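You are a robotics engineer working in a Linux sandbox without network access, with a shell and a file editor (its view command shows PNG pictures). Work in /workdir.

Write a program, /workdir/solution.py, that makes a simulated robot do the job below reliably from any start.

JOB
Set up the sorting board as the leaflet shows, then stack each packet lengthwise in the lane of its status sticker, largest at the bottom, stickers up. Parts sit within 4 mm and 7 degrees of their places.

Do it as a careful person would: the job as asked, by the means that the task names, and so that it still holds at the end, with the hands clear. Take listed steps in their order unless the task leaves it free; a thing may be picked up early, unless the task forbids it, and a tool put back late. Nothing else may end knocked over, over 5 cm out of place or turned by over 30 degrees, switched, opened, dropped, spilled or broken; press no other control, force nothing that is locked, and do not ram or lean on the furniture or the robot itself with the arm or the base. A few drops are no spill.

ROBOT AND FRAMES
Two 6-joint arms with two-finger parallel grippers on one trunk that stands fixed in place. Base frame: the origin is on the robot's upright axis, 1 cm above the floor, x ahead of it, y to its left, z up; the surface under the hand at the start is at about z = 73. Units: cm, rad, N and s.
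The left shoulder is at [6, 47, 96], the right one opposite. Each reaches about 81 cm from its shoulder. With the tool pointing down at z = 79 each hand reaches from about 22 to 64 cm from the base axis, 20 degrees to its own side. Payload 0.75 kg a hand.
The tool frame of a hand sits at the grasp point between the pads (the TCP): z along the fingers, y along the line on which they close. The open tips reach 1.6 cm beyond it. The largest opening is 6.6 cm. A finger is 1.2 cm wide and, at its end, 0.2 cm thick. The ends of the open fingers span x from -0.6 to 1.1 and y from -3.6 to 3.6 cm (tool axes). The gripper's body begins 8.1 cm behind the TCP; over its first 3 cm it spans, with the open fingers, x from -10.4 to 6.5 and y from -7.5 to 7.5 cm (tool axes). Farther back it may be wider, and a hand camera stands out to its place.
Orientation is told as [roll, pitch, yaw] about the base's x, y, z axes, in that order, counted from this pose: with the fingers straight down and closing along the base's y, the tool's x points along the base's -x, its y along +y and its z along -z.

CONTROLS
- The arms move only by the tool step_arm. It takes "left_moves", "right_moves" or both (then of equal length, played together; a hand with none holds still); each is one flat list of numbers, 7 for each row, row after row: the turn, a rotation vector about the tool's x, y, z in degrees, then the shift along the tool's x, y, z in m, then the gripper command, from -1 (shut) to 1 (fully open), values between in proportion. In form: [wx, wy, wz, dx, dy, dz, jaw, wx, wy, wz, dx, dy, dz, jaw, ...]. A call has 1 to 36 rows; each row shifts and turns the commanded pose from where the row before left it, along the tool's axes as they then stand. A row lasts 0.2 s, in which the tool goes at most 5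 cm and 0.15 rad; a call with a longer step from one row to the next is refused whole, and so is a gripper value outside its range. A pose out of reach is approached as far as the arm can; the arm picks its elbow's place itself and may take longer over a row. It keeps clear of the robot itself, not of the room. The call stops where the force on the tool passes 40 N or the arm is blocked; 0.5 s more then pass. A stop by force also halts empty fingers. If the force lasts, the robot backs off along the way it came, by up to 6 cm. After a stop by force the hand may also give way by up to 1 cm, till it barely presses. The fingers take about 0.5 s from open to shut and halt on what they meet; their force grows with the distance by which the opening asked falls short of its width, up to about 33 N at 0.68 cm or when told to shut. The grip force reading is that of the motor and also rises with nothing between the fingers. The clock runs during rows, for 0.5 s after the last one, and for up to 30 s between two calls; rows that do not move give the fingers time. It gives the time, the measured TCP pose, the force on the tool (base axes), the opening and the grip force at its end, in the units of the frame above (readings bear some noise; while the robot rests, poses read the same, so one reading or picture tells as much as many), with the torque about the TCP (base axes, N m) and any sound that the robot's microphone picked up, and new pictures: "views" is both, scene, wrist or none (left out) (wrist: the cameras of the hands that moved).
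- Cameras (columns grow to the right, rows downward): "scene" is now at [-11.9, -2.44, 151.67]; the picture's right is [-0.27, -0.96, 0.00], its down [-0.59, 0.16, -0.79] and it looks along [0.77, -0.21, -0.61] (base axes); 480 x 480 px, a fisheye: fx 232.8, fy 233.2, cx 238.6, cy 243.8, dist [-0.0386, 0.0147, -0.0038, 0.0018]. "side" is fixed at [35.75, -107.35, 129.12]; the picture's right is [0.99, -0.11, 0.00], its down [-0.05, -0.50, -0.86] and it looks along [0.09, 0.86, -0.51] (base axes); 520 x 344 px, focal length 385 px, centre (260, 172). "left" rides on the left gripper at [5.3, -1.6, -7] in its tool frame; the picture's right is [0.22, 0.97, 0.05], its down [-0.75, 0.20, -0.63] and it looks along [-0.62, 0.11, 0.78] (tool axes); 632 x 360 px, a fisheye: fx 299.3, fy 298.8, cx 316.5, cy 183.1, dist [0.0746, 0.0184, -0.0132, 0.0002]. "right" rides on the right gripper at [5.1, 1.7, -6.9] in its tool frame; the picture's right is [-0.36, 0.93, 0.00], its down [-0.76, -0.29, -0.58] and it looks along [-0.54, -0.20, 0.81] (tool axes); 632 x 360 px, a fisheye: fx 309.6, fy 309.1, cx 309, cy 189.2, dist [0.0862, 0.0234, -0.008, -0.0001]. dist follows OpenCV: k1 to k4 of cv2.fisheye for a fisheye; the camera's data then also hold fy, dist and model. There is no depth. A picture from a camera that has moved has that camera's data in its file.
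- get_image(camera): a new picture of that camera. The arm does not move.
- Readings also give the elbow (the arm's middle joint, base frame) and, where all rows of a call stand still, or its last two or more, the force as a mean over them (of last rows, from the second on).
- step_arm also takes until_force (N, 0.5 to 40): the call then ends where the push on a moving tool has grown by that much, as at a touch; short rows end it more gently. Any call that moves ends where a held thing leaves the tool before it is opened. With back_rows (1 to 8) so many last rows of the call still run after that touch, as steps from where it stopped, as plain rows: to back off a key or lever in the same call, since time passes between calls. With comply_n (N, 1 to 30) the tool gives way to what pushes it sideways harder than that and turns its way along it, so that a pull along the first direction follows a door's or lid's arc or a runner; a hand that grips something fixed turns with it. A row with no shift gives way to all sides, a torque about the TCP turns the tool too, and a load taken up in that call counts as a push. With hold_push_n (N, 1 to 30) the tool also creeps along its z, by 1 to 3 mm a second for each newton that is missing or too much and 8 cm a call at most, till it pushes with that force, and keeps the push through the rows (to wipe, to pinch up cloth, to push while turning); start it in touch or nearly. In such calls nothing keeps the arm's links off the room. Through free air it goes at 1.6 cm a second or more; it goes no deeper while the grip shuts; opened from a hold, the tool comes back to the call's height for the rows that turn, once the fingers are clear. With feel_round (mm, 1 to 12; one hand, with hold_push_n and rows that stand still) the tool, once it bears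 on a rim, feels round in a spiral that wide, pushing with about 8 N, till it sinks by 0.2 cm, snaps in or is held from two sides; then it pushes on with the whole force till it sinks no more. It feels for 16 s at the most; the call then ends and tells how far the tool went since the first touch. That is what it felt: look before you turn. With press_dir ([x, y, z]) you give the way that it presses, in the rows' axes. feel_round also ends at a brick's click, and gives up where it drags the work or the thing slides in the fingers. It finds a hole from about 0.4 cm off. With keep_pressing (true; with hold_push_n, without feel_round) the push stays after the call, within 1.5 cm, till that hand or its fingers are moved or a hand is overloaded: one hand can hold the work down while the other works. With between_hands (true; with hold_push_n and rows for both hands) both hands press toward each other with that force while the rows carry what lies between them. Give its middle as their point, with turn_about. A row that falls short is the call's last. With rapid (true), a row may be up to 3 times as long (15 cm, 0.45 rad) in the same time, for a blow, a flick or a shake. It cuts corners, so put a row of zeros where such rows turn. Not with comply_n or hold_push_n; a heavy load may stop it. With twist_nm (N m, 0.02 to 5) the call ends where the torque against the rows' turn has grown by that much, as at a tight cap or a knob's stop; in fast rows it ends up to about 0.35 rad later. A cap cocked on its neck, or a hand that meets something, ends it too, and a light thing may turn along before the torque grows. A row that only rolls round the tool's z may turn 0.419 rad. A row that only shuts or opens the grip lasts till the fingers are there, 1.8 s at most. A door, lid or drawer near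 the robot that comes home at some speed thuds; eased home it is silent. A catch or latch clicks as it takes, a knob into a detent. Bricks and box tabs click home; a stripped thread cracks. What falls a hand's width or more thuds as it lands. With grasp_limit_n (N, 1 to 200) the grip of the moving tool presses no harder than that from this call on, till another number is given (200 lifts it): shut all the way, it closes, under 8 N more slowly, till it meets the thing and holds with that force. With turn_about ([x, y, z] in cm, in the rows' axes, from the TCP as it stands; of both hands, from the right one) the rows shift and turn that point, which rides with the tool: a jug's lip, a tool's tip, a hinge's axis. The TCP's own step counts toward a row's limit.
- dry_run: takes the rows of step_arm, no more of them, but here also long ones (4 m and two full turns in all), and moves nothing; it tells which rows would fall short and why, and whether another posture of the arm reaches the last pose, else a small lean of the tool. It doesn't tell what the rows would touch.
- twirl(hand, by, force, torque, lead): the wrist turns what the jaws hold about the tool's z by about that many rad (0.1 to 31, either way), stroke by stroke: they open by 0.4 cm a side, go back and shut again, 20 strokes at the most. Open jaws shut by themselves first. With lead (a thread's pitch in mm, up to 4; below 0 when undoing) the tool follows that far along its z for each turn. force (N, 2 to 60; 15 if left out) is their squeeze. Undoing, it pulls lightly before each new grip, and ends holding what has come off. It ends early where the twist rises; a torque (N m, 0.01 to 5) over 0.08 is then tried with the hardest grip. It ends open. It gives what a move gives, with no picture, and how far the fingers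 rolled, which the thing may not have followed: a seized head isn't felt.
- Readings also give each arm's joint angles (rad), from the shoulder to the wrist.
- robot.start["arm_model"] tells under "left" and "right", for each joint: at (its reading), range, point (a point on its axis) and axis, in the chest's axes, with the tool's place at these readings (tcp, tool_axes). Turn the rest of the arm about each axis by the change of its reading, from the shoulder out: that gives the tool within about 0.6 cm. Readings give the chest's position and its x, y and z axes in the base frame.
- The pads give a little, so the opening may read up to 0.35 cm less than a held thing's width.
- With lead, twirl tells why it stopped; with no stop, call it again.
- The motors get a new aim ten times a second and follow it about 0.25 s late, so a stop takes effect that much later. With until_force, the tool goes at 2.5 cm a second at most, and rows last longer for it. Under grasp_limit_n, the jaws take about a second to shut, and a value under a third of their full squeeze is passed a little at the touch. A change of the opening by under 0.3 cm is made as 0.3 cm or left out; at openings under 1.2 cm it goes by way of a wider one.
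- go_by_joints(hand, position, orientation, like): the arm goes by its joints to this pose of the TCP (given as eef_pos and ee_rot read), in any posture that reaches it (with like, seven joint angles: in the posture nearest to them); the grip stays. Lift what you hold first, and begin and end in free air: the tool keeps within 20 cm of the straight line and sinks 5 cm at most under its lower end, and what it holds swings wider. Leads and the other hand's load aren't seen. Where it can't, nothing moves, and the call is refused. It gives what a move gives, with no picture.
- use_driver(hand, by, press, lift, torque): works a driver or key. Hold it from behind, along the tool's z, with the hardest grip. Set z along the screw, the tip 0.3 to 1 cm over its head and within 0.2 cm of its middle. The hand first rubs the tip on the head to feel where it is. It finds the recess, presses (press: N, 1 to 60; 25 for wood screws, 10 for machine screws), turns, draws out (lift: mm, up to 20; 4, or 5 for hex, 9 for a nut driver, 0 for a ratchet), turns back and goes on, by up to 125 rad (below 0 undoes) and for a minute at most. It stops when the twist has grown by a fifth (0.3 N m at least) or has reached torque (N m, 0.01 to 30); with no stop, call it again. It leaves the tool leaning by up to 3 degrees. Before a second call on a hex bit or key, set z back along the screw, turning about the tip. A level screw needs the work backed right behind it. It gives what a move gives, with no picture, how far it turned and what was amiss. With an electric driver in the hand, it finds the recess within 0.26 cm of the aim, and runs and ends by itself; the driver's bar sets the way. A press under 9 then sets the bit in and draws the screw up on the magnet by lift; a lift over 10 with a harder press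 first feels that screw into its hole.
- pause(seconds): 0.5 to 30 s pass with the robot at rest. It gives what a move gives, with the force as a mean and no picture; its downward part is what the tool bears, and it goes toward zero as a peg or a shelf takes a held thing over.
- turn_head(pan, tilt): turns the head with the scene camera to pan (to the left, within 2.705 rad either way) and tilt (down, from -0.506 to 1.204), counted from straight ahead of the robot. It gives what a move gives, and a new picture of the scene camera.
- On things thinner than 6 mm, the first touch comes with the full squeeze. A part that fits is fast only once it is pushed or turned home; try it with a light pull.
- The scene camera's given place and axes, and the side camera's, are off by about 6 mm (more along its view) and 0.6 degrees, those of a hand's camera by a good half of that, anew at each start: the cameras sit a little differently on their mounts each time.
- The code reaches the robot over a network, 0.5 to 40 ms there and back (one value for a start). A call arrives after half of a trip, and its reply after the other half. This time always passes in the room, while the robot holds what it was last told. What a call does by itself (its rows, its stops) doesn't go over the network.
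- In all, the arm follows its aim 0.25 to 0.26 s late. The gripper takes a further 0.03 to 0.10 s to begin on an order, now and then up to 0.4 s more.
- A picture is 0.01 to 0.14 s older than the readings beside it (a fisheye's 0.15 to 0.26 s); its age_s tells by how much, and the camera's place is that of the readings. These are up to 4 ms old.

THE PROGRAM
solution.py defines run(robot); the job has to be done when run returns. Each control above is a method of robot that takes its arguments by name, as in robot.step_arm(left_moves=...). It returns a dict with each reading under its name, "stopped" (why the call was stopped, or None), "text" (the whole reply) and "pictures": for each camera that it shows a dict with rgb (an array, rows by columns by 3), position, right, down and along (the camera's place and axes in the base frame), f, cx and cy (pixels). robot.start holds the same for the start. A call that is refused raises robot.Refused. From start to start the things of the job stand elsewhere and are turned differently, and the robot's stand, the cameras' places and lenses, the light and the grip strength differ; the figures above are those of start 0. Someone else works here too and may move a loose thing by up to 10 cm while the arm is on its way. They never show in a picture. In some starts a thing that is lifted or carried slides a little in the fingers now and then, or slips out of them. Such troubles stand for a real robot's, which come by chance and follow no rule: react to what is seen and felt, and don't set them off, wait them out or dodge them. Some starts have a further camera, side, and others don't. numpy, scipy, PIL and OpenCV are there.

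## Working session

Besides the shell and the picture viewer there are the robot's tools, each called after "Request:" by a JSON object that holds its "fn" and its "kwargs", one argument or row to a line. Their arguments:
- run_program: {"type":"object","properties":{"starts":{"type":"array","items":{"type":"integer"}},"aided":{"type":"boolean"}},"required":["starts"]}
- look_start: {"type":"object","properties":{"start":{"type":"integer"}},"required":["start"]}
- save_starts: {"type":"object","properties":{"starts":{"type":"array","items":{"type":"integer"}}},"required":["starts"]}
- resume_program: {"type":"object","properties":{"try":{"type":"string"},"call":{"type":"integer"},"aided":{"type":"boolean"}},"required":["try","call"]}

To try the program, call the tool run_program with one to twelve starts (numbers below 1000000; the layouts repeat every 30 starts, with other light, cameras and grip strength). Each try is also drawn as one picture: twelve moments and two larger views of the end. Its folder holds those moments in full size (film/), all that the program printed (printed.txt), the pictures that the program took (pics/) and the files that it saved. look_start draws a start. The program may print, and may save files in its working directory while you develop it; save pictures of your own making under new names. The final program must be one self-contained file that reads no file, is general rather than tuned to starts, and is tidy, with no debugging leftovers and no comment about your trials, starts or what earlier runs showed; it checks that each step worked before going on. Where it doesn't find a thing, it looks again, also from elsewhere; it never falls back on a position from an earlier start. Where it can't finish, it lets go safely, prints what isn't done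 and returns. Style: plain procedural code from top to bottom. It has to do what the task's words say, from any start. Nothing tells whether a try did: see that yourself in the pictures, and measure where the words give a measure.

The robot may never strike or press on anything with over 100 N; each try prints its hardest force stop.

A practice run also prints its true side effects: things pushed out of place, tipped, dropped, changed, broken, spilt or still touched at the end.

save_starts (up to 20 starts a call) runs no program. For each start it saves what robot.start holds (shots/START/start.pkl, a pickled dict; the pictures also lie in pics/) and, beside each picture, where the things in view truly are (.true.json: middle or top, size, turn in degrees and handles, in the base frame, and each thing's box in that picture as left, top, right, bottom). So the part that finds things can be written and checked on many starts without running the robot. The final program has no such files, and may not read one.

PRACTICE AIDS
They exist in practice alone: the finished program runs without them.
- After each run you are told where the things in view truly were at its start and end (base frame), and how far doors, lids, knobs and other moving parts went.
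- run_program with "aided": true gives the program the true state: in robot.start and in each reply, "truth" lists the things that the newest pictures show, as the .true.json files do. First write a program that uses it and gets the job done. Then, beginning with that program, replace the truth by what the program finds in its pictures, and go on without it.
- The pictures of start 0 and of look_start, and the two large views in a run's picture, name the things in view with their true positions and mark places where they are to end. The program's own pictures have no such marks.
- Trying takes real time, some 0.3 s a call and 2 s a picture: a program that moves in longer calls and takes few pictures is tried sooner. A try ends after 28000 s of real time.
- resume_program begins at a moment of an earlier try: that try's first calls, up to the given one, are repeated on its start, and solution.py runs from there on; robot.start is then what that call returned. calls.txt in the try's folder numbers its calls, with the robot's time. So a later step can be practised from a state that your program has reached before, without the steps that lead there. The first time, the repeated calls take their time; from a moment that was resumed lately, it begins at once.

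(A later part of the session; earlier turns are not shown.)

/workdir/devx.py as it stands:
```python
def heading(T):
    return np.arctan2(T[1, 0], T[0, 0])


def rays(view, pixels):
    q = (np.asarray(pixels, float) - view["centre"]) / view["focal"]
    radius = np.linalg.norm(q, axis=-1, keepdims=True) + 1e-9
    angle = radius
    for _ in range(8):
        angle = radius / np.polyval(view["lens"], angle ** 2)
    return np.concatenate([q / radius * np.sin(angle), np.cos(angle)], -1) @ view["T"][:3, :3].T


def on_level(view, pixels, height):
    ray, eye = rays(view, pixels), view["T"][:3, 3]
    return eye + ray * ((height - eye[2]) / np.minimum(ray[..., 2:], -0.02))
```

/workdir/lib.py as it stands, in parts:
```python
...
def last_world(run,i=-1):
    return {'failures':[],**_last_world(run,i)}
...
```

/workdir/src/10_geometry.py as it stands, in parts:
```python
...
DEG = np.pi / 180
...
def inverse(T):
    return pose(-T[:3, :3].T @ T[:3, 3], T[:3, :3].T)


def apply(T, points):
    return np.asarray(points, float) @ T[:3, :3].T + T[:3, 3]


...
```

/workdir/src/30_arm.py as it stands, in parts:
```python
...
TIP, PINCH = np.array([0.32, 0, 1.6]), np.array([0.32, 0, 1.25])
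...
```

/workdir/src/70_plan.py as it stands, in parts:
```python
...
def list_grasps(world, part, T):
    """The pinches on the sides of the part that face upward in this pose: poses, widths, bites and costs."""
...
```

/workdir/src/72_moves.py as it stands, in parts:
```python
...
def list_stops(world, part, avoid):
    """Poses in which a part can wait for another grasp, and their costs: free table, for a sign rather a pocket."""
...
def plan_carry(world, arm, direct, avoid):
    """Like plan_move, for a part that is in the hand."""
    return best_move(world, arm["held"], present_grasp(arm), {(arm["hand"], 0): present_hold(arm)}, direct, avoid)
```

View /workdir/runs/029_start64/film.png

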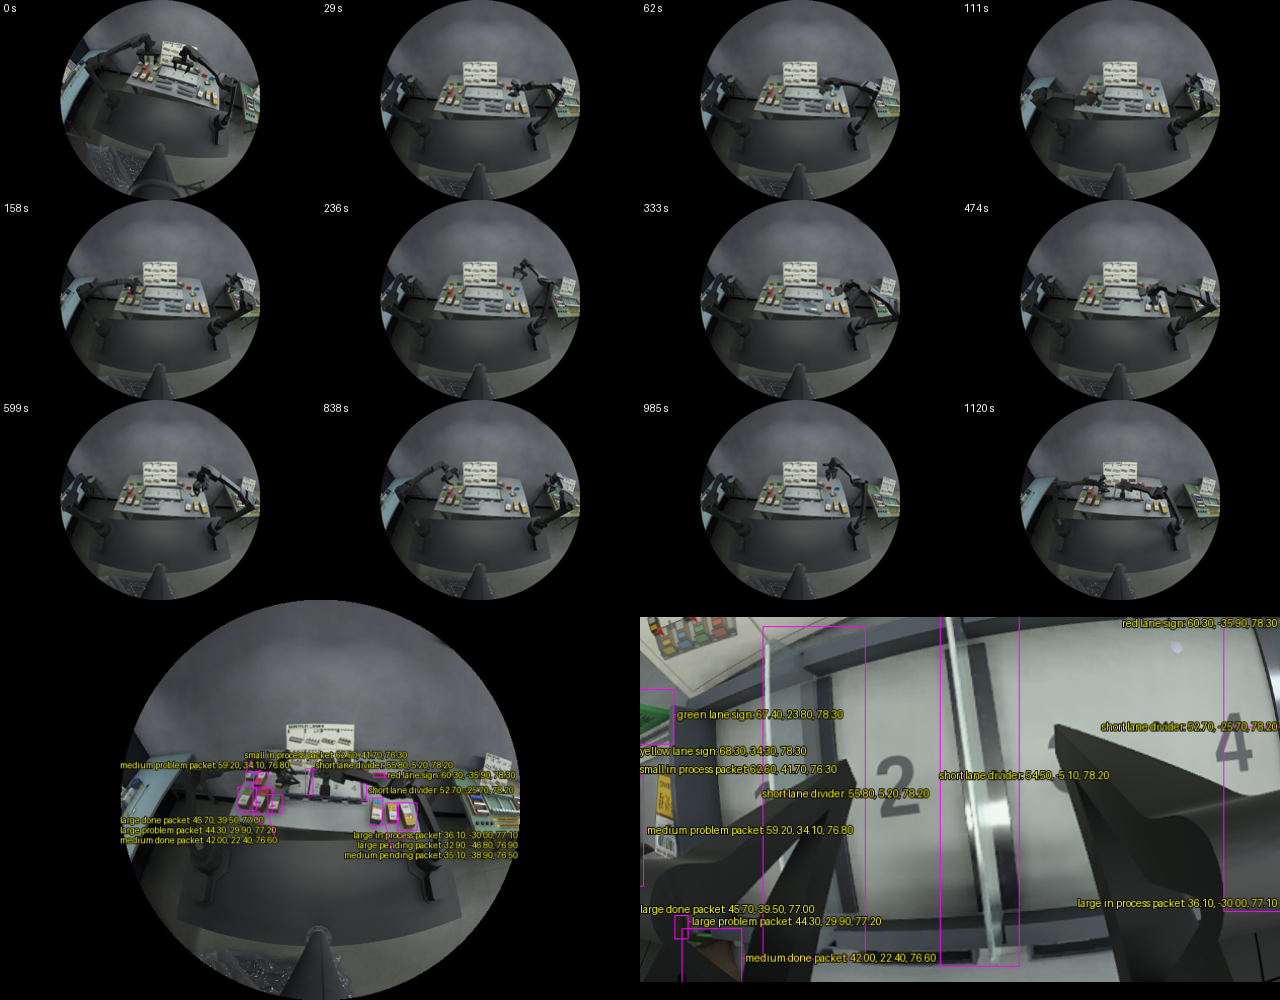

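```bash
cd /workdir && cat o.sh; sh o.sh 029_start62 118 200 | cut -c1-200 | head -90; sed -n 18,85p src/80_handle.py
```

```text
# compact log: o.sh RUN [from] [to]
sed -n "${2:-1},${3:-\$}p" runs/$1/o.txt | grep -v -E "> (take|carry|lower|deliver)|deliver = True|pinch.*True|set_jaws [a-z]+ [1-9]|let_go|carry =|take = True|lower = [lr]|^$|calls 0" | sed 's/ packet//; s/ = True//; s/calls 1 //; s/ 0.70//; s/  */ /g; s/\[ /[/g' | cut -d'#' -f2- | cut -c1-150 | awk '{k=$1 $3 $4; if ($2 ~ /^fit/ && k==p) next; p=($2 ~ /^fit/)?k:""; print}'
159 fit42 yellow sign v5 sup 0.77 paint 0.97 n 631 mm [3.1 -8.9 -12.6] deg [2.1 -8.3 7.8]
159 FOUND yellow sign [61.6 14.27 73.4 ] up [1. 0. 0.01]
159 LOST divider 2
159 look_around = None 
159 > search divider 2
159 > look_around [56. 11.8 77. ]
169 fit68 green sign v5 sup 0.63 paint 0.85 n 630 mm [-0.2 0.7 0. ] deg [0.4 -0. 0.3]
169 confirm green sign seat mm [179.6 352.9 -4.3] deg 1.5
169 fit69 medium red v5 sup 0.51 paint 0.98 n 1275 mm [0.2 -0.2 -0.5] deg [-0. -0.1 0. ]
169 confirm medium red seat mm [-45.9 509.2 -56. ] deg 159.9
169 fit70 small blue v5 sup 0.52 paint 0.86 n 1027 mm [0. -0.4 0. ] deg [-0.3 0.1 -0.5]
169 confirm small blue seat mm [1.9 434.8 -54.1] deg 31.2
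169 fit71 small yellow v5 sup 0.60 paint 0.95 n 1016 mm [0.1 0.1 -0.1] deg [0.1 0.1 0. ]
169 confirm small yellow seat mm [14.4 108.7 -81.8] deg 175.1
169 fit72 yellow sign v5 sup 0.74 paint 0.99 n 631 mm [-0.1 -0.1 0.1] deg [0.1 -0. 0.2]
169 confirm yellow sign seat mm [232. 261.4 -35.6] deg 89.5
169 fit73 divider 2 v5 sup 0.30 paint 0.85 n 1249 mm [-0.6 -0.6 -1.9] deg [-1.3 -2.3 -0.6]
169 LOST divider 2
169 look_around = None 
187 fit78 green sign v9 sup 0.62 paint 0.85 n 677 mm [0.3 0.5 -0.3] deg [0.1 0. -0.3]
187 confirm green sign seat mm [179.9 353.3 -4.7] deg 1.3
187 fit79 large red v9 sup 0.61 paint 0.99 n 1927 mm [0.4 0.1 -0.3] deg [-0.1 -0.4 0.2]
187 confirm large red seat mm [-186.5 395. -7.7] deg 10.3
187 fit80 large green v9 sup 0.51 paint 0.99 n 1784 mm [0.3 0.1 0.1] deg [0. -0.2 0.1]
187 confirm large green seat mm [-182.7 517.6 -8.3] deg 3.2
187 fit81 medium red v9 sup 0.50 paint 0.96 n 1633 mm [-0.4 0.4 1. ] deg [0. -0.4 0.5]
187 confirm medium red seat mm [-46.4 509.7 -54.9] deg 159.4
187 fit82 medium yellow v9 sup 0.54 paint 0.98 n 1626 mm [-0.6 -0.1 -1. ] deg [-0.1 0.3 -0.1]
187 confirm medium yellow seat mm [-168.2 192.6 -50.6] deg 9.6
187 fit83 small blue v9 sup 0.52 paint 0.88 n 1314 mm [-1. 0.5 0.8] deg [-0.4 -0.1 0.3]
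187 confirm small blue seat mm [0.9 435.3 -53.2] deg 31.5
187 fit84 small yellow v9 sup 0.59 paint 0.97 n 1263 mm [-0.3 0.2 0.2] deg [0.1 0. 0.1]
187 confirm small yellow seat mm [14.1 108.9 -81.5] deg 175.0
187 fit85 yellow sign v9 sup 0.74 paint 1.00 n 747 mm [-0.5 0.5 0. ] deg [-0.2 -0.3 -0. ]
187 confirm yellow sign seat mm [231.5 261.9 -35.4] deg 89.2
187 fit86 divider 2 v9 sup 0.23 paint 0.85 n 1487 mm [-2.5 -2. 3.6] deg [-0.1 0.7 1.8]
187 FOUND divider 2 [55.84 11.59 74.32] up [-0.13 0.12 0.98]
187 search = None 
187 PLAN divider 2 move(l[l22 tip[0. -1.9 2.9] r0 c0.9] -> r[l-22 tip[0. 5.7 2.9] r0 c1.3] at [30.5 10.4 94.6] yaw 126 last False c6.6)
189 fit91 divider 2 v1 sup 0.60 paint 0.85 n 317 mm [0. -0.4 -0.6] deg [0.4 -0.1 -0.1]
189 confirm divider 2 seat mm [45.1 573.1 1.2] deg 34.4
190 glide left True mm [-1.9 0.2 -1. ] deg 0.4 F [3. -1. 3.]
191 settle left [0.2 0.2 0.3] mm [-0.1 0.5 -0.3] deg 0.3 F [5. -5. -1.]
192 fit92 divider 2 v1 sup 0.57 paint 0.85 n 255 mm [-0.3 -0.1 -0.5] deg [-0.1 0.1 0. ]
192 confirm divider 2 seat mm [44.9 573.1 0.7] deg 34.4
193 glide left True mm [-0.8 2.5 -1.8] deg 0.1 F [1. -1. 3.]
194 settle left [0.2 0.2 0.4] mm [1.6 -1.7 2.4] deg 0.8 F [-1. 2. 1.]
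    """Straight up or along another way, slowly at first."""
    here, stages = tool(world, arm), [h for h in (0.2, 0.5, 1, 1.5, 2) if h < height] + [height]
    return glide(world, arm, [shifted(here, h * way) for h in stages], 1.2)


def squared_grip(seen, grasp):
    """The part's pose in the tool once the closing fingers have centred and squared it."""
    slip = pose(-PINCH) @ seen @ grasp @ pose(PINCH)
    return pose(PINCH + slip[:3, 3] * [1, 0, 1], turn(turn_of(slip) * Y)) @ pose(-PINCH) @ inverse(grasp)


def close_in(world, arm, goal, width, tolerance):
    """Brings the open fingers to a pose, the more exactly the less room they have beside the part."""
    tips = TIP + np.outer([1, -1], Y) * max(width / 2, 2)
    tolerance = np.array([1, 1, 1.6]) * np.clip((arm["jaw"] - width) / 4, 0.1, tolerance)
    return glide(world, arm, [goal], 0.7) and settle(world, arm, goal, tips, tolerance)


def pinch(world, arm, part, T, hold):
    """Shuts the fingers on a part in this pose. Tells whether they hold it; if not, they open again."""
    gap, roll, seen = arm["jaw"], hold.get("roll", 0.0), inverse(tool(world, arm)) @ T
    set_jaws(world, arm, 0, grasp_limit_n=GENTLE if part["kind"] == "packet" else LIGHT if roll else FIRM)
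    arm["width"] = hold["width"]
    if is_holding(world, arm, roll):
        arm.update(held=part, grip=squared_grip(seen, hold["grasp"]))
    else:
        set_jaws(world, arm, gap)
    return arm["held"] is part


def ease_out(world, arm):
    """Grips a thin part firmly; if it is pinched askew, only once it has swung into line just under a pocket's rim."""
    here = tool(world, arm)
    sway = (arm["held"]["T"] - here @ arm["grip"])[:3, 3]
    if opening(world, arm) > arm["width"] + 0.12:
        stages = ((0, 0.2), (0.1, 0.55), (0.4, 0.9), (1, 1.05))
        glide(world, arm, [shifted(here, share * sway + height * Z) for share, height in stages], 0.3, False)
    set_jaws(world, arm, 0, grasp_limit_n=FIRM)


def draw_in(world, arm):
    """Brings a load that hangs near the table's edge in over the table, and keeps it low on the way."""
    here, pieces = tool(world, arm), load_pieces(world, arm, opening(world, arm))
    ways = (free_table(world, 11) - (here @ arm["grip"])[:3, 3]) * [1, 1, 0]
    way = min(ways[reachable(arm, shifted(here, ways + 2 * Z))], key=np.linalg.norm, default=0 * Z)
    shares = np.linspace(0, 1, 11)[:, None]
    for height in range(4) if np.linalg.norm(way) > 7 else []:
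        poses = shifted(here, shares * way + np.minimum(5 * shares, 1) * height * Z)
        room = clearances(pieces, poses, obstacles(world))
        if room.min() > min(1.8, room[0] - 0.15) and reachable(arm, poses, -0.5).all():
            glide(world, arm, poses[[2, -1]], 2.2)
            return


def lift(world, arm, hold, gap):
    """Lifts the pinched part. Tells whether it came free; if it sticks, the fingers leave it."""
    part, start = arm["held"], tool(world, arm)[2, 3]
    if hold["roll"] and part["kind"] != "packet":
        ease_out(world, arm)
    if not any(rise(world, arm, HOVER + start - tool(world, arm)[2, 3]) or tool(world, arm)[2, 3] > start + 2.5
               for _ in range(3)):
        let_go(world, arm, gap, part["T"])
        return False
    part.update(T=None, missed_in=None, accepted=False)
    if part["kind"] == "packet" and abs(apply(hold["grasp"], TIP)[1]) > 2.5:
        measure_grip(world, arm, None)
    if is_holding(world, arm):
        draw_in(world, arm)
```

```bash
cd /workdir && cat src/40_motion.py src/66_watch.py; cat dbg5.py
```

```text
# ---------------------------------------------------------------- moving

HOVER = 6.0
# Ever higher ways: how far the shoulder is raised, the elbow folded, and the shoulder raised further halfway.
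HOISTS = ((0, 0, 0), (0.05, 0, 0), (0.05, 0, 0.06), (0.05, 0, 0.13), (0.1, 0, 0), (0.06, 0, 0.22), (0.16, 0, 0),
          (0.25, 0, 0), (0.35, 0.15, 0), (0.55, 0.3, 0), (0.8, 0.6, 0))


def read_pose(world, hand):
    reading = world["reading"]
    return pose(reading[hand + "_eef_pos"],
                Rotation.from_euler("xyz", reading[hand + "_ee_rot"]).as_matrix() @ FINGERS_DOWN)


def make_arm(world, hand):
    lens = make_view(world["reading"]["pictures"][hand])
    camera = inverse(read_pose(world, hand)) @ lens["T"]
    return {"hand": hand, "offsets": np.zeros(6), "mounted": camera, "camera": camera, "lens": lens,
            "aim": read_pose(world, hand), "aim_known": False, "jaw": WIDE, "held": None, "grip": None, "width": 0,
            "white": np.ones(3), "miss": np.zeros(6)}


def partner(world, arm):
    return world["arms"][OTHER[arm["hand"]]]


def joints(world, arm):
    return solve(arm["hand"], read_pose(world, arm["hand"])) + arm["offsets"]


def tool(world, arm):
    return chain(arm["hand"], joints(world, arm))[0]


def opening(world, arm):
    return world["reading"][arm["hand"] + "_opening"]


def is_borne(world, arm):
    """Whether something pushes the hand up by more than the joints' friction can explain."""
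    return world["reading"][arm["hand"] + "_wrist_force"][2] > 7.5


def reset_aim(world, arm):
    """In free air: gives the arm a known commanded pose, where it stands."""
    q = joints(world, arm) - arm["offsets"]
    aim = chain(arm["hand"], q - lag(q, 0))[0]
    angles = Rotation.from_matrix(aim[:3, :3] @ FINGERS_DOWN).as_euler("xyz")
    try:
        world["reading"] = world["robot"].go_by_joints(
            hand=arm["hand"], position=aim[:3, 3].tolist(), orientation=angles.tolist(),
            like=list(world["reading"][arm["hand"] + "_joint angles"]))
    except world["robot"].Refused:
        return
    arm.update(aim=aim, aim_known=not world["reading"]["stopped"])


def play(world, arm, aims, rest=0, **options):
    """Sends commanded poses as rows, which count in tenths of a millimetre. Tells whether they ran to their end."""
    hand, jaw, rows = arm["hand"], float(np.clip(2 * arm["jaw"] / WIDE - 1, -1, 1)), []
    for aim in aims:
        first, whole = arm["aim"], twist_between(arm["aim"], aim)
        count = int(max(np.linalg.norm(whole[:3]) / 4.8, np.linalg.norm(whole[3:]) / 0.145)) + 1
        for i in range(1, count + 1):
            step = inverse(arm["aim"]) @ twisted(first, whole * i / count)
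            degrees, shift = np.round(turn_of(step) / DEG, 2), np.round(step[:3, 3], 2)
            rows.append([*degrees.tolist(), *(shift / 100).tolist(), jaw])
            arm["aim"] = arm["aim"] @ pose(shift, turn(degrees * DEG))
    rows += [[0, 0, 0, 0, 0, 0, jaw]] * rest
    for i in range(0, len(rows), 36):
        world["reading"] = world["robot"].step_arm(**{hand + "_moves": sum(rows[i:i + 36], [])}, **options)
        if world["reading"]["stopped"]:
            arm["aim"], arm["aim_known"] = read_pose(world, hand), False
            return False
    return True


def follow(world, arm, path, free=True):
    """Moves through true joint angles, aiming ahead of each joint by its friction. Tells whether it got there.

    In free air, what each joint then misses corrects the next moves.
    """
    before, aims, direction = joints(world, arm) - arm["offsets"], [], np.zeros(6)
    standing = solve(arm["hand"], arm["aim"]) - before
    for q in np.array(path) - arm["offsets"]:
        moving = np.abs(q - before) > 0.0008
        direction = np.where(moving, np.sign(q - before), direction)
        lead = -lag(q, direction) - arm["miss"]
        if not aims and len(path) > 1:
            aims.append(before + 0.2 * standing + 0.8 * lead)
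        aims.append(q + lead)
        before = np.where(moving, q, before)
    if not play(world, arm, [chain(arm["hand"], q)[0] for q in aims], 1):
        return False
    if free:
        if is_borne(world, arm) and tool(world, arm)[2, 3] > chain(arm["hand"], path[-1])[0][2, 3] + 0.3:
            return False
        arm["miss"] += 0.3 * np.abs(direction) * np.clip(joints(world, arm) - path[-1], -0.012, 0.012)
    return True


def straight(arm, first, last, step):
    whole = twist_between(first, last)
    count = int(max(np.linalg.norm(whole[:3]), 20 * np.linalg.norm(whole[3:])) / step) + 1
    path = solve(arm["hand"], np.array([twisted(first, whole * (i + 1) / count) for i in range(count)]))
    return list(np.clip(path, JOINT_LOW - 0.08 + arm["offsets"], JOINT_HIGH + 0.015 + arm["offsets"]))


def glide(world, arm, goals, step, free=True):
    """Moves in straight lines through tool poses, in rows of about that length."""
    stops = [tool(world, arm), *goals]
    return follow(world, arm, [q for a, b in zip(stops, goals) for q in straight(arm, a, b, step)], free)


def settle(world, arm, goal, points, tolerance, tries=6):
    """Nudges the joints until points of the tool lie within a tolerance (x, y, z) of their goal.

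    The tolerance widens with each try. The shoulder, which sticks most, rests unless it is needed.
    """
    for attempt in range(tries + 1):
        q = joints(world, arm)
        T, pivots, axes = chain(arm["hand"], q)
        error = (apply(goal, points) - apply(T, points)) / tolerance
        if np.abs(error).max() < 1 + 0.04 * attempt ** 2 or attempt == tries:
            return np.abs(error).max() < 2.5
        rate = (np.cross(axes[:, None], apply(T, points) - pivots[:, None]) / tolerance).reshape(6, -1)
        for _ in range(2):
            nudge = np.linalg.solve(rate @ rate.T + np.eye(6) / 0.012 ** 2, rate @ error.ravel())
            rate[1] *= abs(nudge[1]) > 0.0025
        if not follow(world, arm, [q + nudge]):
            return False


def set_jaws(world, arm, width, **options):
    arm["jaw"] = width
    return play(world, arm, [], 2, **options)


def load_pieces(world, arm, width):
    """The gripper with what it holds, in the tool's frame."""
    boxes = placed(arm["held"]["boxes"], arm["grip"], world["scale"]) if arm["held"] else []
    return np.concatenate([gripper_pieces(arm, width)] + [corners(b)[None] for b in boxes])


def link_boxes(hand, q):
    """The upper arm and the forearm."""
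    points, boxes = chain(hand, q)[1], []
    for a, b in ((points[1], points[2]), (points[2], points[4])):
        along, across = unit(b - a), unit(np.cross(Z, points[4] - points[1]))
        boxes.append((pose((a + b) / 2, np.c_[along, across, np.cross(along, across)]), np.array([38.0, 10, 10])))
    return boxes


def arm_boxes(world, arm):
    """The room that an arm takes, with its load."""
    load = placed(arm["held"]["boxes"], arm["grip"], world["scale"]) if arm["held"] else []
    return (placed(gripper_boxes(arm, opening(world, arm)) + load, tool(world, arm), 1)
            + link_boxes(arm["hand"], joints(world, arm)))


def room_for(world, arm, postures, width):
    """For each posture, the least gap between the hand and anything else, or between the two arms."""
    hand, other = arm["hand"], arm_boxes(world, partner(world, arm))
    poses = np.array([chain(hand, q)[0] for q in postures])
    forearms = np.array([corners(link_boxes(hand, q)[1]) for q in postures])
    return np.minimum(clearances(load_pieces(world, arm, width), poses, obstacles(world, arm["held"]) + other),
                      gaps(forearms, other).min(1))


def kit_boxes(world, without=None):
    boxes = placed(BOARD_BOXES, world["board"], world["scale"]) + world["leaflet"]
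    for part in world["parts"]:
        if part is not without and part["T"] is not None:
            boxes += placed(part["boxes"], part["T"], world["scale"])
    return boxes


def table_height(world):
    return world["board"][2, 3] - PLATE * world["scale"]


def obstacles(world, without=None):
    """The kit, the signs' racks, the table and the robot's own platform."""
    clutter = 0 if world["surveyed"] else 8
    return (kit_boxes(world, without) + world["racks"]
            + [block(10, 120, -120, 120, 60, table_height(world) + clutter), block(-30, 17, -62, 62, 70, 85)])


def hoisted(q, hoist, fold):
    return q + [0, -hoist, fold, 0, min(hoist - fold, 2.05 - q[4]), 0] if hoist else q


def swing(hand, first, last, arch=0):
    """Postures from one to another, with a soft start and end, and hoisted by that much halfway."""
    poses = [chain(hand, first + (last - first) * s)[0] for s in np.linspace(0, 1, 5)]
    steps = np.array([twist_between(A, B) for A, B in zip(poses, poses[1:])])
    count = int(np.maximum(np.linalg.norm(steps[:, :3], axis=1) / 2.2,
                           np.linalg.norm(steps[:, 3:], axis=1) / 0.09).sum()) + 2
    shares = [s * s * (3 - 2 * s) for s in np.arange(1, count + 1) / count]
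    return [hoisted(first + (last - first) * s, 4 * arch * s * (1 - s), 0) for s in shares]


def route(world, arm, goal):
    """A path in the joints to the goal, raised no more than it needs to be, and whether it keeps clear."""
    hand, first, last, options = arm["hand"], joints(world, arm), solve(arm["hand"], goal), []
    for hoist, fold, arch in HOISTS:
        if arch and not arm["held"]:
            continue
        up, over = hoisted(first, hoist, fold), hoisted(last, hoist, fold)
        path = swing(hand, up, over, arch)
        if hoist:
            path = swing(hand, first, up) + path + swing(hand, over, last)
        clear = room_for(world, arm, [first] + path, max(opening(world, arm), arm["jaw"]))
        options.append((clear.min(), path))
        if clear.min() > min(1.8, clear[0] - 0.15, clear[-1] - 0.15) and not (arch and (clear[4:-4] < 1.8).any()):
            return path, True
    room, path = max(options, key=lambda option: option[0])
    return path, room > 1


def travel(world, arm, goal):
    if not arm["aim_known"]:
        reset_aim(world, arm)
    return follow(world, arm, route(world, arm, goal)[0])


def park(world, arm):
    goal = pose((32, 62 * SIDE[arm["hand"]], 104), FINGERS_DOWN)
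    if np.linalg.norm(tool(world, arm)[:3, 3] - goal[:3, 3]) > 5:
        travel(world, arm, goal)


# ---------------------------------------------------------------- keeping track of the parts

GOOD_FIT, SURE_FIT = 0.25, 0.33
LYING_STILL, DISTURBED = np.diag([0.2, 0.2, 0.06, 0.005, 0.005, 0.03]), np.diag([0.6, 0.6, 0.5, 0.08, 0.08, 0.1])


def make_way(world, arm):
    park(world, partner(world, arm))


def go_to_see(world, arm, part, T):
    """Brings a free hand's camera to where it measures the part in this pose best. Tells whether it could."""
    other = partner(world, arm)
    boxes = screens(world, part, T) + placed(gripper_boxes(other, opening(world, other)), tool(world, other), 1)

    def worth(place):
        view = imagined_view(arm, place)
        _, points, _, normal, _ = edges_in_view(view, part["edges"][::2], T, world["scale"], part["opaque"], boxes)
        motion = np.einsum("nmk,nk->nm", flow(view, points, T[:3, 3], np.diag([0.1] * 3 + [0.02] * 3 + [0])), normal)
        broadside = abs(unit(view["T"][:3, 3] - T[:3, 3]) @ T[:3, 0])
        return np.linalg.slogdet(motion.T @ motion + np.eye(7))[1] + 20 * min(broadside, 0.6)

    poses = viewpoints(world, arm, T[None, :3, 3], (18, 42), 100, 55)
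    lowered = placed(arm_boxes(world, other), pose(-HOVER * Z), 1)
    poses, arm["jaw"] = poses[clearances(gripper_pieces(arm, WIDE), poses, lowered) > 3.5], WIDE
    for place in sorted(poses, key=worth, reverse=True)[:8]:
        if route(world, arm, place)[1]:
            return travel(world, arm, place)
    return False


def confirm(world, views, part, modes=LYING_STILL, least=GOOD_FIT, any_way=False):
    """Measures a part about the pose where it is thought to be. Tells whether it is there."""
    fit = (fit_any_way if any_way else fit_part)(world, views, part, part["T"], modes)
    if fit["score"] > least:
        part["T"] = fit["T"]
    return fit["score"] > least


def lying_on(world, part, T):
    """The other parts that are in or over the room which a part takes in this pose, the highest first."""
    points = np.concatenate([corners(box) for box in placed(part["boxes"], T, world["scale"])])
    core = apply(T, (CORNERS * np.maximum(part["size"] - 0.8, 0.1) + part["size"] * Z / 2) * world["scale"])
    rooms = np.array([core + height * Z for height in (0.4, 2.5, 5, 7.5)])
    others = [other for other in world["parts"] if other is not part and other["T"] is not None
              and middle_of(world, other)[2] > points[:, 2].min()
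              and gaps(rooms, placed(other["boxes"], other["T"], world["scale"])).min() < 0]
    return sorted(others, key=lambda other: -middle_of(world, other)[2])


def review(world, views, part):
    """Measures a part again in views that must show it. It is lost if they don't, unless it bears another.

    A divider's foot fits in many poses, so one that doesn't clearly stand there is looked for anew.
    """
    covered = any(middle_of(world, other)[2] > middle_of(world, part)[2] + 2
                  for other in lying_on(world, part, part["T"]))
    if part["kind"] == "divider":
        seen = (is_upright(part) and confirm(world, views, part, least=1.1 * SURE_FIT)) or covered
    else:
        seen = confirm(world, views, part) or covered or confirm(world, views, part, DISTURBED, SURE_FIT)
    if not seen:
        part.update(T=None, lost_at=part["T"][:3, 3], missed_in=part["T"])


def find_anywhere(world, views, evidence, part):
    """The pose of a packet or sign that stands on the table or lies in any way, or None."""
    fits = [(fit["rank"] - 0.4 * least, fit["T"]) for fit, least in
            ((find_part(world, views, evidence, part), GOOD_FIT),
             (find_part(world, views, evidence, part, True), SURE_FIT)) if fit and fit["score"] > least]
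    return max(fits, key=lambda fit: fit[0], default=(0, None))[1]


def find_lost(world, views, low, high):
    """Looks for the lost parts in a region, the highest first, since it may only have hidden the others."""
    lost = [part for part in world["parts"] if part["T"] is None]
    if not lost:
        return
    evidence = gather_evidence(views, (*low[:2], table_height(world)), (*high[:2], table_height(world) + 15))
    for part in sorted(lost, key=lambda part: -np.inf if part["missed_in"] is None else -part["missed_in"][2, 3]):
        if part["missed_in"] is not None:
            part["T"] = part["missed_in"]
            review(world, views, part)
        if part["T"] is None:
            part["T"] = (find_anywhere(world, views, evidence, part) if part["colour"]
                         else find_divider(world, views, low, high, part))


def align_on_board(world, view):
    """Corrects the camera's pose by the board, if the view shows enough of it."""
    fit = fit_board_in_view(world, view, 0.1, 0.005, kit_boxes(world)[len(BOARD_BOXES):])
    if fit["support"] > 0.55 and fit["count"] > 120:
        view["T"] = world["board"] @ inverse(fit["T"]) @ view["T"]
    return view


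def look_over(world, spots, most):
    """Surveys spots with the hand on their side, checks the parts among them and looks for the lost ones."""
    views, world["surveyed"] = [], False
    for hand, arm in world["arms"].items():
        own = spots[:, 1] * SIDE[hand] > -4
        if own.mean() > 0.3:
            make_way(world, arm)
            arm["jaw"] = WIDE
            views += survey(world, arm, spots[own | (own.mean() > 0.7)], 4, most)
    views, world["surveyed"] = [align_on_board(world, view) for view in views], True
    known = [part for part in world["parts"] if part["T"] is not None]
    for part in sorted(known, key=lambda part: -middle_of(world, part)[2]):
        if np.linalg.norm((spots - middle_of(world, part))[:, :2], axis=1).min() < 2.5:
            review(world, views, part)
    find_lost(world, views, spots.min(0) - 7, spots.max(0) + 7)


def look_around(world, place):
    steps = range(-12, 13, 3)
    look_over(world, np.array([(place[0] + x, place[1] + y, table_height(world) + 3) for x in steps for y in steps]), 6)


def search(world, part):
    """Looks for a lost part near where it was, then over the whole table."""
    if part["lost_at"] is not None:
        look_around(world, part["lost_at"])
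    for side in (1, -1):
        if part["T"] is None:
            look_over(world, table_spots(world)[table_spots(world)[:, 1] * side > -3], 12)



_W={}; _V=[]; _F=open('fits.pkl','wb')
def _t(): return '%6.1f #%d'%(_W['w']['reading']['t'],_W['robot'].n)
def _d(a):
    if isinstance(a,dict) and 'name' in a: return a['name']
    if isinstance(a,dict) and 'offsets' in a: return a['hand']
    if isinstance(a,dict) and 'take' in a: return 'move(%s -> %s at %s yaw %.0f last %s c%.1f)'%(_d(a['take']),_d(a['leave']),a['T'][:3,3].round(1),heading(a['T'])/DEG,a['last'],a['cost'])
    if isinstance(a,dict) and 'grasp' in a: g=a['grasp']; return '%s[l%.0f tip%s r%.0f c%.1f]'%(a['hand'][0],np.arcsin(np.clip(g[1,2],-1,1))/DEG,apply(g,TIP).round(1),a.get('roll',0)/DEG,a['cost'])
    if a is None or isinstance(a,(bool,np.bool_,int,str)): return str(a)
    if isinstance(a,float): return '%.2f'%a
    if isinstance(a,np.ndarray) and a.shape==(3,): return str(a.round(1))
    return ''
def _wrap(name,pre=False,extra=None):
    f=globals().get(name)
    if f is None: return
    def g(*a,**k):
        if pre: say(_t(),'>',name,*filter(None,map(_d,a[1:])))
        n=_W['robot'].n; r=f(*a,**k)
        say(_t(),' ',name,*([] if pre else filter(None,map(_d,a[1:]))),'=',_d(r),extra(a,r,_W['robot'].n-n) if extra else '')
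        if (name=='lower' and not r) or name=='look_around':
            _W['bad']=_W.get('bad',0)+1
            if _W['bad']>_BAD: raise _Stop('trouble')
        return r
    globals()[name]=g
class _Robot:
    def __init__(s,r): s.r=r; s.n=0; s.p=0; s.start=r.start; s.Refused=r.Refused
    def __getattr__(s,k):
        def f(**kw):
            s.n+=1
            if time.time()-_T0>_LIMIT: raise _Stop('time')
            try: r=getattr(s.r,k)(**kw)
            except s.Refused as e: say('REFUSED',k,e); raise
            if r.get('stopped'): say(_t(),'STOPPED',r['stopped'])
            for l in r.get('text','').split('\n'):
                if 'sound' in l.lower() or 'heard' in l.lower(): say(_t(),'SOUND',l)
            return r
        return f
def _pack(views): return [{**v,'rgb':cv2.imencode('.jpg',v['rgb'],[1,97,cv2.IMWRITE_JPEG_SAMPLING_FACTOR,cv2.IMWRITE_JPEG_SAMPLING_FACTOR_444])[1],'free':cv2.imencode('.png',v['free'])[1],'paint':cv2.imencode('.png',v['paint'])[1]} for v in views]
_find_lost=find_lost
def find_lost(w,views,low,high):
    lost=[p for p in w['parts'] if p['T'] is None]
    if lost: pickle.dump({'w':{**w,'robot':None,'reading':None},'views':_pack(views),'low':low,'high':high},open('lost_%d.pkl'%_W['robot'].n,'wb'))
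    _find_lost(w,views,low,high)
    for p in lost: say(_t(),'FOUND' if p['T'] is not None else 'LOST',p['name'],*([] if p['T'] is None else [p['T'][:3,3],'up',p['T'][2,:3]]))
_fit_part=fit_part
def fit_part(w,views,part,T,modes):
    r=_fit_part(w,views,part,T,modes)
    if w['table'] is not None:
        n=len(_V); _V.append(0); d=twist_between(T,r['T'])
        say(_t(),'   fit%d'%n,part['name'],'v%d sup %.2f paint %.2f n %d'%(len(views),r['support'],r['paint'],r['count']),'mm',(d[:3]*10).round(1),'deg',(d[3:]/DEG).round(1))
        pickle.dump({'n':n,'t':w['reading']['t'],'name':part['name'],'T':T,'modes':modes,'fit':r,'scale':w['scale'],'board':w['board'],'poses':[p['T'] for p in w['parts']],
          'views':None if views is _W.get('views') else _pack(views)},_F); _F.flush(); _W['views']=views
    return r
def _err(a,r,n):
    d=twist_between(np.reshape(a[2],(-1,4,4))[-1],tool(a[0],a[1])); return 'calls %d mm %s deg %.1f F %s'%(n,(d[:3]*10).round(1),np.linalg.norm(d[3:])/DEG,np.round(a[0]['reading'][a[1]['hand']+'_wrist_force']))
def _seat(w,p):
    if p['T'] is None or p['seat'] is None: return 'unknown'
    m=pose(p['size'][2]/2*Z); d=(inverse(w['board'])@p['T']@m-p['seat']@m)[:3,3]; return 'seat mm %s deg %.1f'%((d*10).round(1),min(np.linalg.norm(twist_between(x,p['T'])[3:]) for x in ways_round(p,w['board']@p['seat']))/DEG)
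for _n in ('take','carry','lower','look_around','search','put_down','clearing_move','inspect','hand_over','deliver'): _wrap(_n,True)
for _n in ('plan_carry','go_to_see','let_go','pinch'): _wrap(_n)
_wrap('confirm',extra=lambda a,r,n:_seat(a[0],a[2]))
_wrap('settle',extra=_err); _wrap('glide',extra=_err)
_wrap('set_jaws',extra=lambda a,r,n:'open %.2f N %.1f'%(opening(a[0],a[1]),a[0]['reading'][a[1]['hand']+'_grasp_force']))
_plan_move=plan_move
def plan_move(w,*a):
    checkpoint(w); r=_plan_move(w,*a); say('\n'+_t(),'PLAN',*map(_d,a),_d(r)); return r
_make_world=make_world; _take_stock=take_stock; _run=run
def make_world(robot):
    w=restore(robot); _W['resumed']=bool(w); f=_make_world(robot) if not w else w
    if w:
        for p,q in zip(w['parts'],make_parts()): p.update({k:v for k,v in q.items() if k not in p or k in('edges','skin','boxes','opaque','rests')})
        w.setdefault('failures',[])
        if 'patch' in globals(): patch(w)
    _W['w']=f; return f
def take_stock(w):
    if _W['resumed']: return True
    r=_take_stock(w); say(_t(),'stock',r,'k %.3f'%w['scale'],w['board'][:3,3],'%.1f'%(heading(w['board'])/DEG),w['order'],'missing',[p['name'] for p in w['parts'] if p['T'] is None]); return r
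def run(robot):
    _W['robot']=_Robot(robot); t0=time.time()
    try: _run(_W['robot'])
    except _Stop as e: say('ABORT',e); print('ABORT',e)
    except Exception:
        import traceback; say(traceback.format_exc()); raise
    w=_W['w']; checkpoint(w)
    for p in w['parts']:
        if p['tries']: say('END',p['name'],p['tries'],_seat(w,p))
    say('END',_t(),'real %.0f cpu %.0f MB %d'%(time.time()-t0,time.process_time(),__import__('resource').getrusage(0).ru_maxrss/1024))

class _Stop(Exception): pass
_T0=time.time(); _LIMIT=4200; _BAD=12
_follow=follow; _G=open('follow.pkl','wb')
def follow(w,a,path,free=True):
    b=dict(hand=a['hand'],q0=joints(w,a)-a['offsets'],aim0=solve(a['hand'],a['aim']),miss=a['miss'].copy(),path=np.array(path)-a['offsets'],free=free,held=_d(a['held']),known=a['aim_known'])
    r=_follow(w,a,path,free); pickle.dump(dict(b,q1=joints(w,a)-a['offsets'],aim1=solve(a['hand'],a['aim']),ok=r,F=w['reading'][a['hand']+'_wrist_force'],M=w['reading'][a['hand']+'_moment'],n=_W['robot'].n),_G); _G.flush(); return r
_glide=glide
def glide(w,a,goals,step,free=True):
    r=_glide(w,a,goals,step,free)
    if step==0.3: say(_t(),'  EASED open %.2f'%opening(w,a))
    return r
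```

```bash
cd /workdir && grep -n -E "#(12[1-9]|13[0-9]|14[0-9]) " runs/029_start62/o.txt | sed 's/  */ /g' | cut -d'#' -f2- | grep -v -E "confirm (small|medium|large|.* sign)|fit.* (small|medium|large|.* sign)" | cut -c1-170 | tail -52; cat lib.py | head -70
```

```text
121 fit5 divider 2 v6 sup 0.53 paint 0.85 n 1895 mm [ 0.5 -0.8 -1. ] deg [-2.4 -1.5 0.5]
121 fit6 divider 2 v6 sup 0.29 paint 0.85 n 1955 mm [1.7 1.8 4.1] deg [-0.2 2.6 -0.2]
121 fit7 divider 2 v6 sup 0.35 paint 0.85 n 1869 mm [ 2.2 -1.7 3.1] deg [ 4.2 2.2 -2.6]
121 fit8 divider 2 v6 sup 0.32 paint 0.85 n 1884 mm [0.7 1. 0.9] deg [-2.6 0.1 0.4]
121 fit9 divider 2 v6 sup 0.33 paint 0.85 n 1898 mm [-0.9 0.8 2.3] deg [ 1.3 4.2 -0.1]
121 FOUND divider 2 [ 46.73 -42.46 76.39] up [ 0.97 0.15 -0.18]
121 look_around = None 
121 search = None 
121 PLAN divider 2 move(r[l-0 tip[0.3 3.2 0.1] r0 c0.8] -> l[l7 tip[ 0. -1.9 2.9] r0 c4.1] at [ 39.5 -4.9 109.2] yaw -138 last False c9.4)
121 > take divider 2 r[l-0 tip[0.3 3.2 0.1] r0 c0.8]
124 fit10 divider 2 v1 sup 0.59 paint 0.85 n 311 mm [ 0.2 -0. 0.3] deg [-0. 0.1 -0. ]
124 confirm divider 2 = True seat mm [-20.6 15. -6.4] deg 104.4
125 glide right 0.70 True = True calls 1 mm [0.2 0.3 0.4] deg 0.3 F [2. 1. 3.]
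125 settle right [0.2 0.2 0.3] = True calls 0 mm [0.2 0.3 0.4] deg 0.3 F [2. 1. 3.]
126 fit11 divider 2 v1 sup 0.58 paint 0.85 n 266 mm [0.3 0. 0.2] deg [ 0.1 0.2 -0.1]
126 confirm divider 2 = True seat mm [-20.3 15. -6.2] deg 104.5
127 glide right 0.70 True = True calls 1 mm [-0.6 0.6 1.2] deg 0.2 F [ 3. -0. 3.]
127 settle right [0.2 0.2 0.4] = True calls 0 mm [-0.6 0.6 1.2] deg 0.2 F [ 3. -0. 3.]
128 set_jaws right 0 = True open 0.20 N 30.9
128 pinch right divider 2 r[l-0 tip[0.3 3.2 0.1] r0 c0.8] = True 
129 glide right 1.20 True = True calls 1 mm [-0.5 -1.2 1.2] deg 0.4 F [-1. -0. -6.]
129 take = True 
129 > carry right move(r[l-0 tip[0.3 3.2 0.1] r0 c0.8] -> l[l7 tip[ 0. -1.9 2.9] r0 c4.1] at [ 39.5 -4.9 109.2] yaw -138 last False c9.4)
129 > hand_over right move(r[l-0 tip[0.3 3.2 0.1] r0 c0.8] -> l[l7 tip[ 0. -1.9 2.9] r0 c4.1] at [ 39.5 -4.9 109.2] yaw -138 last False c9.4)
131 go_to_see left divider 2 = True 
133 fit12 divider 2 v2 sup 0.53 paint 0.85 n 409 mm [ 0.4 -0. -0.5] deg [-0.1 -0.5 0.1]
133 fit13 divider 2 v2 sup 0.53 paint 0.85 n 409 mm [ 0.4 -0. -0.5] deg [-0.1 -0.5 0.1]
133 fit14 divider 2 v2 sup 0.53 paint 0.85 n 409 mm [ 0.4 -0. -0.5] deg [-0.1 -0.5 0.1]
136 fit15 divider 2 v2 sup 0.68 paint 0.85 n 446 mm [-0.8 -1.1 0.5] deg [ 0.2 -0.1 0.6]
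136 fit16 divider 2 v2 sup 0.68 paint 0.85 n 446 mm [-0.8 -1.1 0.5] deg [ 0.2 -0.1 0.6]
136 fit17 divider 2 v2 sup 0.68 paint 0.85 n 446 mm [-0.8 -1.1 0.5] deg [ 0.2 -0.1 0.6]
137 glide left 0.70 True = True calls 1 mm [ 0.2 -0.9 -0.4] deg 0.4 F [-7. 7. -4.]
137 settle left [0.2 0.2 0.3] = True calls 0 mm [ 0.2 -0.9 -0.4] deg 0.4 F [-7. 7. -4.]
139 fit18 divider 2 v2 sup 0.63 paint 0.85 n 378 mm [ 0.3 0. -0.4] deg [-0.3 -0.1 0. ]
139 fit19 divider 2 v2 sup 0.63 paint 0.85 n 377 mm [ 0.3 0. -0.4] deg [-0.3 -0.2 0.1]
139 fit20 divider 2 v2 sup 0.63 paint 0.85 n 377 mm [ 0.3 0. -0.4] deg [-0.3 -0.2 0.1]
140 glide left 0.70 True = True calls 1 mm [ 0.6 1.1 -1.2] deg 0.3 F [-6. 6. -4.]
140 settle left [0.2 0.2 0.3] = True calls 0 mm [ 0.6 1.1 -1.2] deg 0.3 F [-6. 6. -4.]
141 set_jaws left 0 = True open 0.20 N 31.4
141 pinch left divider 2 l[l7 tip[ 0. -1.9 2.9] r0 c4.1] = True 
142 set_jaws right 2.06 = True open 2.10 N 0.1
143 glide right 1.20 True = True calls 1 mm [-0.9 0.9 -4.2] deg 0.9 F [4. 4. 0.]
143 hand_over = left 
144 plan_carry left True = None 
144 > put_down left
146 glide left 0.50 True = True calls 1 mm [-0.7 -0.9 -1.4] deg 0.2 F [-10. 3. 3.]
147 set_jaws left 1.49 = True open 1.50 N 0.1
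148 glide left 1.20 True = True calls 1 mm [0.8 0. 2.2] deg 0.2 F [-1. -1. -5.]
149 set_jaws left 6.60 = True open 6.59 N 0.1
149 let_go left 1.49 = None 
149 put_down = None 
149 > look_around [56. 11.8 77. ]
import glob as _g
for _f in sorted(_g.glob('/workdir/src/[0-9]*.py')): exec(compile(open(_f).read(),_f,'exec'))
exec(open('/workdir/devx.py').read())
from dev import truth,start,save,grid
import pickle,json,glob,time
np.set_printoptions(precision=3,suppress=True,linewidth=170)
def draw(view,items,s=2,flip=True,gamma=0.7,label=None):
    im=(255*(view['rgb']/255)**gamma).astype(np.uint8); im[view['free']==0]//=np.array([1,2,2],np.uint8)
    im=cv2.resize(im,None,fx=s,fy=s,interpolation=cv2.INTER_CUBIC)
    for px,col in items:
        for u in (px+.5)*s-.5:
            u=np.round(u).astype(int)
            if 0<=u[0]<im.shape[1] and 0<=u[1]<im.shape[0]: im[u[1]:u[1]+1+(s>1),u[0]:u[0]+1+(s>1)]=col
    im=np.ascontiguousarray(im[::-1,::-1]) if flip else im
    if label: cv2.putText(im,label,(5,18),0,0.55,(255,255,0),2)
    return im
def plane(view,T,x0,x1,y0,y1,res,scale=1):
    a,b=np.meshgrid(np.arange(x1,x0,-res),np.arange(y1,y0,-res),indexing='ij')
    px=project(view,apply(T,np.stack([a,b,a*0],-1)*scale))
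    return sample(view['rgb'],px,cv2.INTER_CUBIC),in_sight(view,px)
def log(s):
    return pickle.load(open(sorted(glob.glob(f'/workdir/runs/*_start{s}/log.pkl'))[-1],'rb'))
def prep(s):
    L=log(s); w=L['w']; V=L['views']+L['cal']
    g=apply(w['board'],np.stack(np.meshgrid(np.linspace(-6,6,8),np.linspace(-18,16,20),[0]),-1).reshape(-1,3))
    for h in HANDS:
        c=np.median([np.median(sample(v['rgb'],project(v,g))[in_sight(v,project(v,g))],0) for v in L['cal'] if v['hand']==h],0)
        w['arms'][h]['white']=c
        for v in V+L['leaf']:
            if v['hand']==h: v['paint']=paints(v['rgb'],c)
    return L,w,V
def fits(run):
    f=open(glob.glob(f'/workdir/runs/{run}/fits.pkl')[0],'rb'); out=[]
    while True:
        try: out.append(pickle.load(f))
        except Exception: return out
        if out[-1]['views'] is None: out[-1]['views']=out[-2]['views']
def unpack(r):
    V=[{**v,**{k:cv2.imdecode(v[k],-1) for k in('rgb','free','paint')}} for v in r['views']]
    w={'board':r['board'],'scale':r['scale'],'parts':make_parts(),'leaflet':[],'racks':[]}
    for p,T in zip(w['parts'],r['poses']): p['T']=T
    return w,V,[p for p in w['parts'] if p['name']==r['name']][0]
def overlay(w,v,p,Ts,label,size=(420,300),zoom=None):
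    px=[edges_in_view(v,p['edges'],T,w['scale'],p['opaque'],screens(w,p,T))[2] for T in Ts]
    a=project(v,apply(Ts[-1],p['edges'][:,:3]*w['scale'])); a=np.clip(a,0,[631,359]); c=(a.min(0)+a.max(0))/2; z=zoom or min(4,*(np.array(size)/(np.ptp(a,axis=0)+30)))
    M=np.array([[-z,0,size[0]/2+z*c[0]],[0,-z,size[1]/2+z*c[1]]]); im=(255*(v['rgb']/255)**.7).astype(np.uint8); im[v['free']==0]//=np.array([1,2,2],np.uint8)
    im=cv2.warpAffine(im,M,size,flags=cv2.INTER_CUBIC)
    for q,col in zip(px[::-1],[(255,0,255),(0,255,255)]):
        for u in np.round(q@M[:,:2].T+M[:,2]).astype(int):
            if 0<=u[0]<size[0] and 0<=u[1]<size[1]: im[u[1]:u[1]+2,u[0]:u[0]+2]=col
    cv2.putText(im,label,(4,16),0,0.5,(255,255,0),2); return im
def stream(f):
    f=open(f,'rb'); out=[]
    while True:
        try: out.append(pickle.load(f))
        except Exception: return out
def last_world(run,i=-1):
    return {'failures':[],**_last_world(run,i)}
def _last_world(run,i=-1):
    w=pickle.load(open(sorted(glob.glob(f'/workdir/runs/{run}/ck_*.pkl'),key=lambda f:float(f.split('ck_')[1][:-4]))[i],'rb'))
    for p,q in zip(w['parts'],make_parts()): p.update({k:v for k,v in q.items() if k not in p or k in('edges','skin','boxes','opaque','rests')})
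    return w
def pic_view(w,f,opening=WIDE):
    h=f.split('_')[-1][:-4]; a=w['arms'][h]; d=json.load(open(f[:-3]+'json')); v=make_view({**d,'rgb':cv2.imread(f)[:,:,::-1]})
    v.update(hand=h,read=solve(h,v['T']@inverse(a['mounted'])),opening=opening,paint=paints(v['rgb'],a['white']),file=f.split('/')[-1])
    return locate_view(a,v)
def pic_files(run): return [f for f in sorted(glob.glob(f'/workdir/runs/{run}/pics/*.png')) if ('left' in f or 'right' in f) and '/000_' not in f]
def lost_case(f):
    L=pickle.load(open('/workdir/runs/'+f+'.pkl','rb')); w=L['w']; V=[{**v,**{k:cv2.imdecode(v[k],-1) for k in('rgb','free')}} for v in L['views']]
    for v in V: v['paint']=paints(v['rgb'],w['arms'][v['hand']]['white'])
```

```bash
cd /workdir && ls runs/029_start62/ && cat > m120.py <<'E'
from lib import *
import lib
w=last_world('029_start62',1); p=[p for p in w['parts'] if p['name']=='divider 2'][0]
print(p['T'][:3,3],w['table'].reshape(-1,2).tolist())
G=list_grasps(w,p,w['board']@p['seat'])
a=w['arms']['left']
for g,wd,b,c in zip(*G):
    t=apply(g,TIP)
    if abs(t[1]+1.9)<.15 and abs(t[2]-2.9)<.1 and abs(np.arcsin(g[1,2])/DEG-7.5)<1:
        a.update(held=p,grip=inverse(g),width=wd); p['T']=None
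        pm=lib.passing_move; mt=lib.meeting
        def m2(w,h):
            r=mt(w,h); print('meeting',r is not None,apply(h[1]['grasp'],TIP).round(1),round(np.arcsin(h[1]['grasp'][1,2])/DEG)); return r
        lib.meeting=m2
        rb=lib.room_beside
        def rb2(*x):
            r=rb(*x); print('room',np.sort(r)[::-1][:8]); return r
        lib.room_beside=rb2
        m=plan_carry(w,a,True,()); print(g[:3,0],m and (m['T'][:3,3],m['cost']))
        lib.meeting=mt; lib.room_beside=rb
print(len(list_stops(w,p,())[0]))
E
python3 m120.py
```

```text
calls.txt
ck_253.60.pkl
ck_339.10.pkl
ck_488.20.pkl
ck_591.90.pkl
ck_646.40.pkl
ck_775.40.pkl
ck_834.60.pkl
ck_897.00.pkl
ck_964.10.pkl
film
film.png
fits.pkl
follow.pkl
lost_121.pkl
lost_159.pkl
lost_169.pkl
lost_187.pkl
lost_257.pkl
o.txt
pics
printed.txt
solution.py
[ 46.731 -42.458  76.387] [[60.859745025634766, 17.337751388549805], [52.96613311767578, 25.508665084838867], [52.9637451171875, 25.510040283203125], [26.75765609741211, 23.800350189208984], [26.4029598236084, 18.35358428955078], [25.315046310424805, -2.68192195892334], [25.732458114624023, -57.030174255371094], [25.857858657836914, -61.90202713012695], [28.694355010986328, -73.56327819824219], [59.22404479980469, -69.97036743164062], [60.771087646484375, 11.100322723388672]]
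room [4.    3.897 3.296 2.802 2.784 2.084 0.995 0.521]
meeting True [0.  3.8 2.9] -52
[0.    0.991 0.131] (array([36.944, -1.875, 94.052]), np.float64(9.380139942618872))
room [ 0.059 -0.375 -0.529 -0.584 -0.658 -0.662 -0.69  -0.717]
[-0.    -0.991 -0.131] None
14
```

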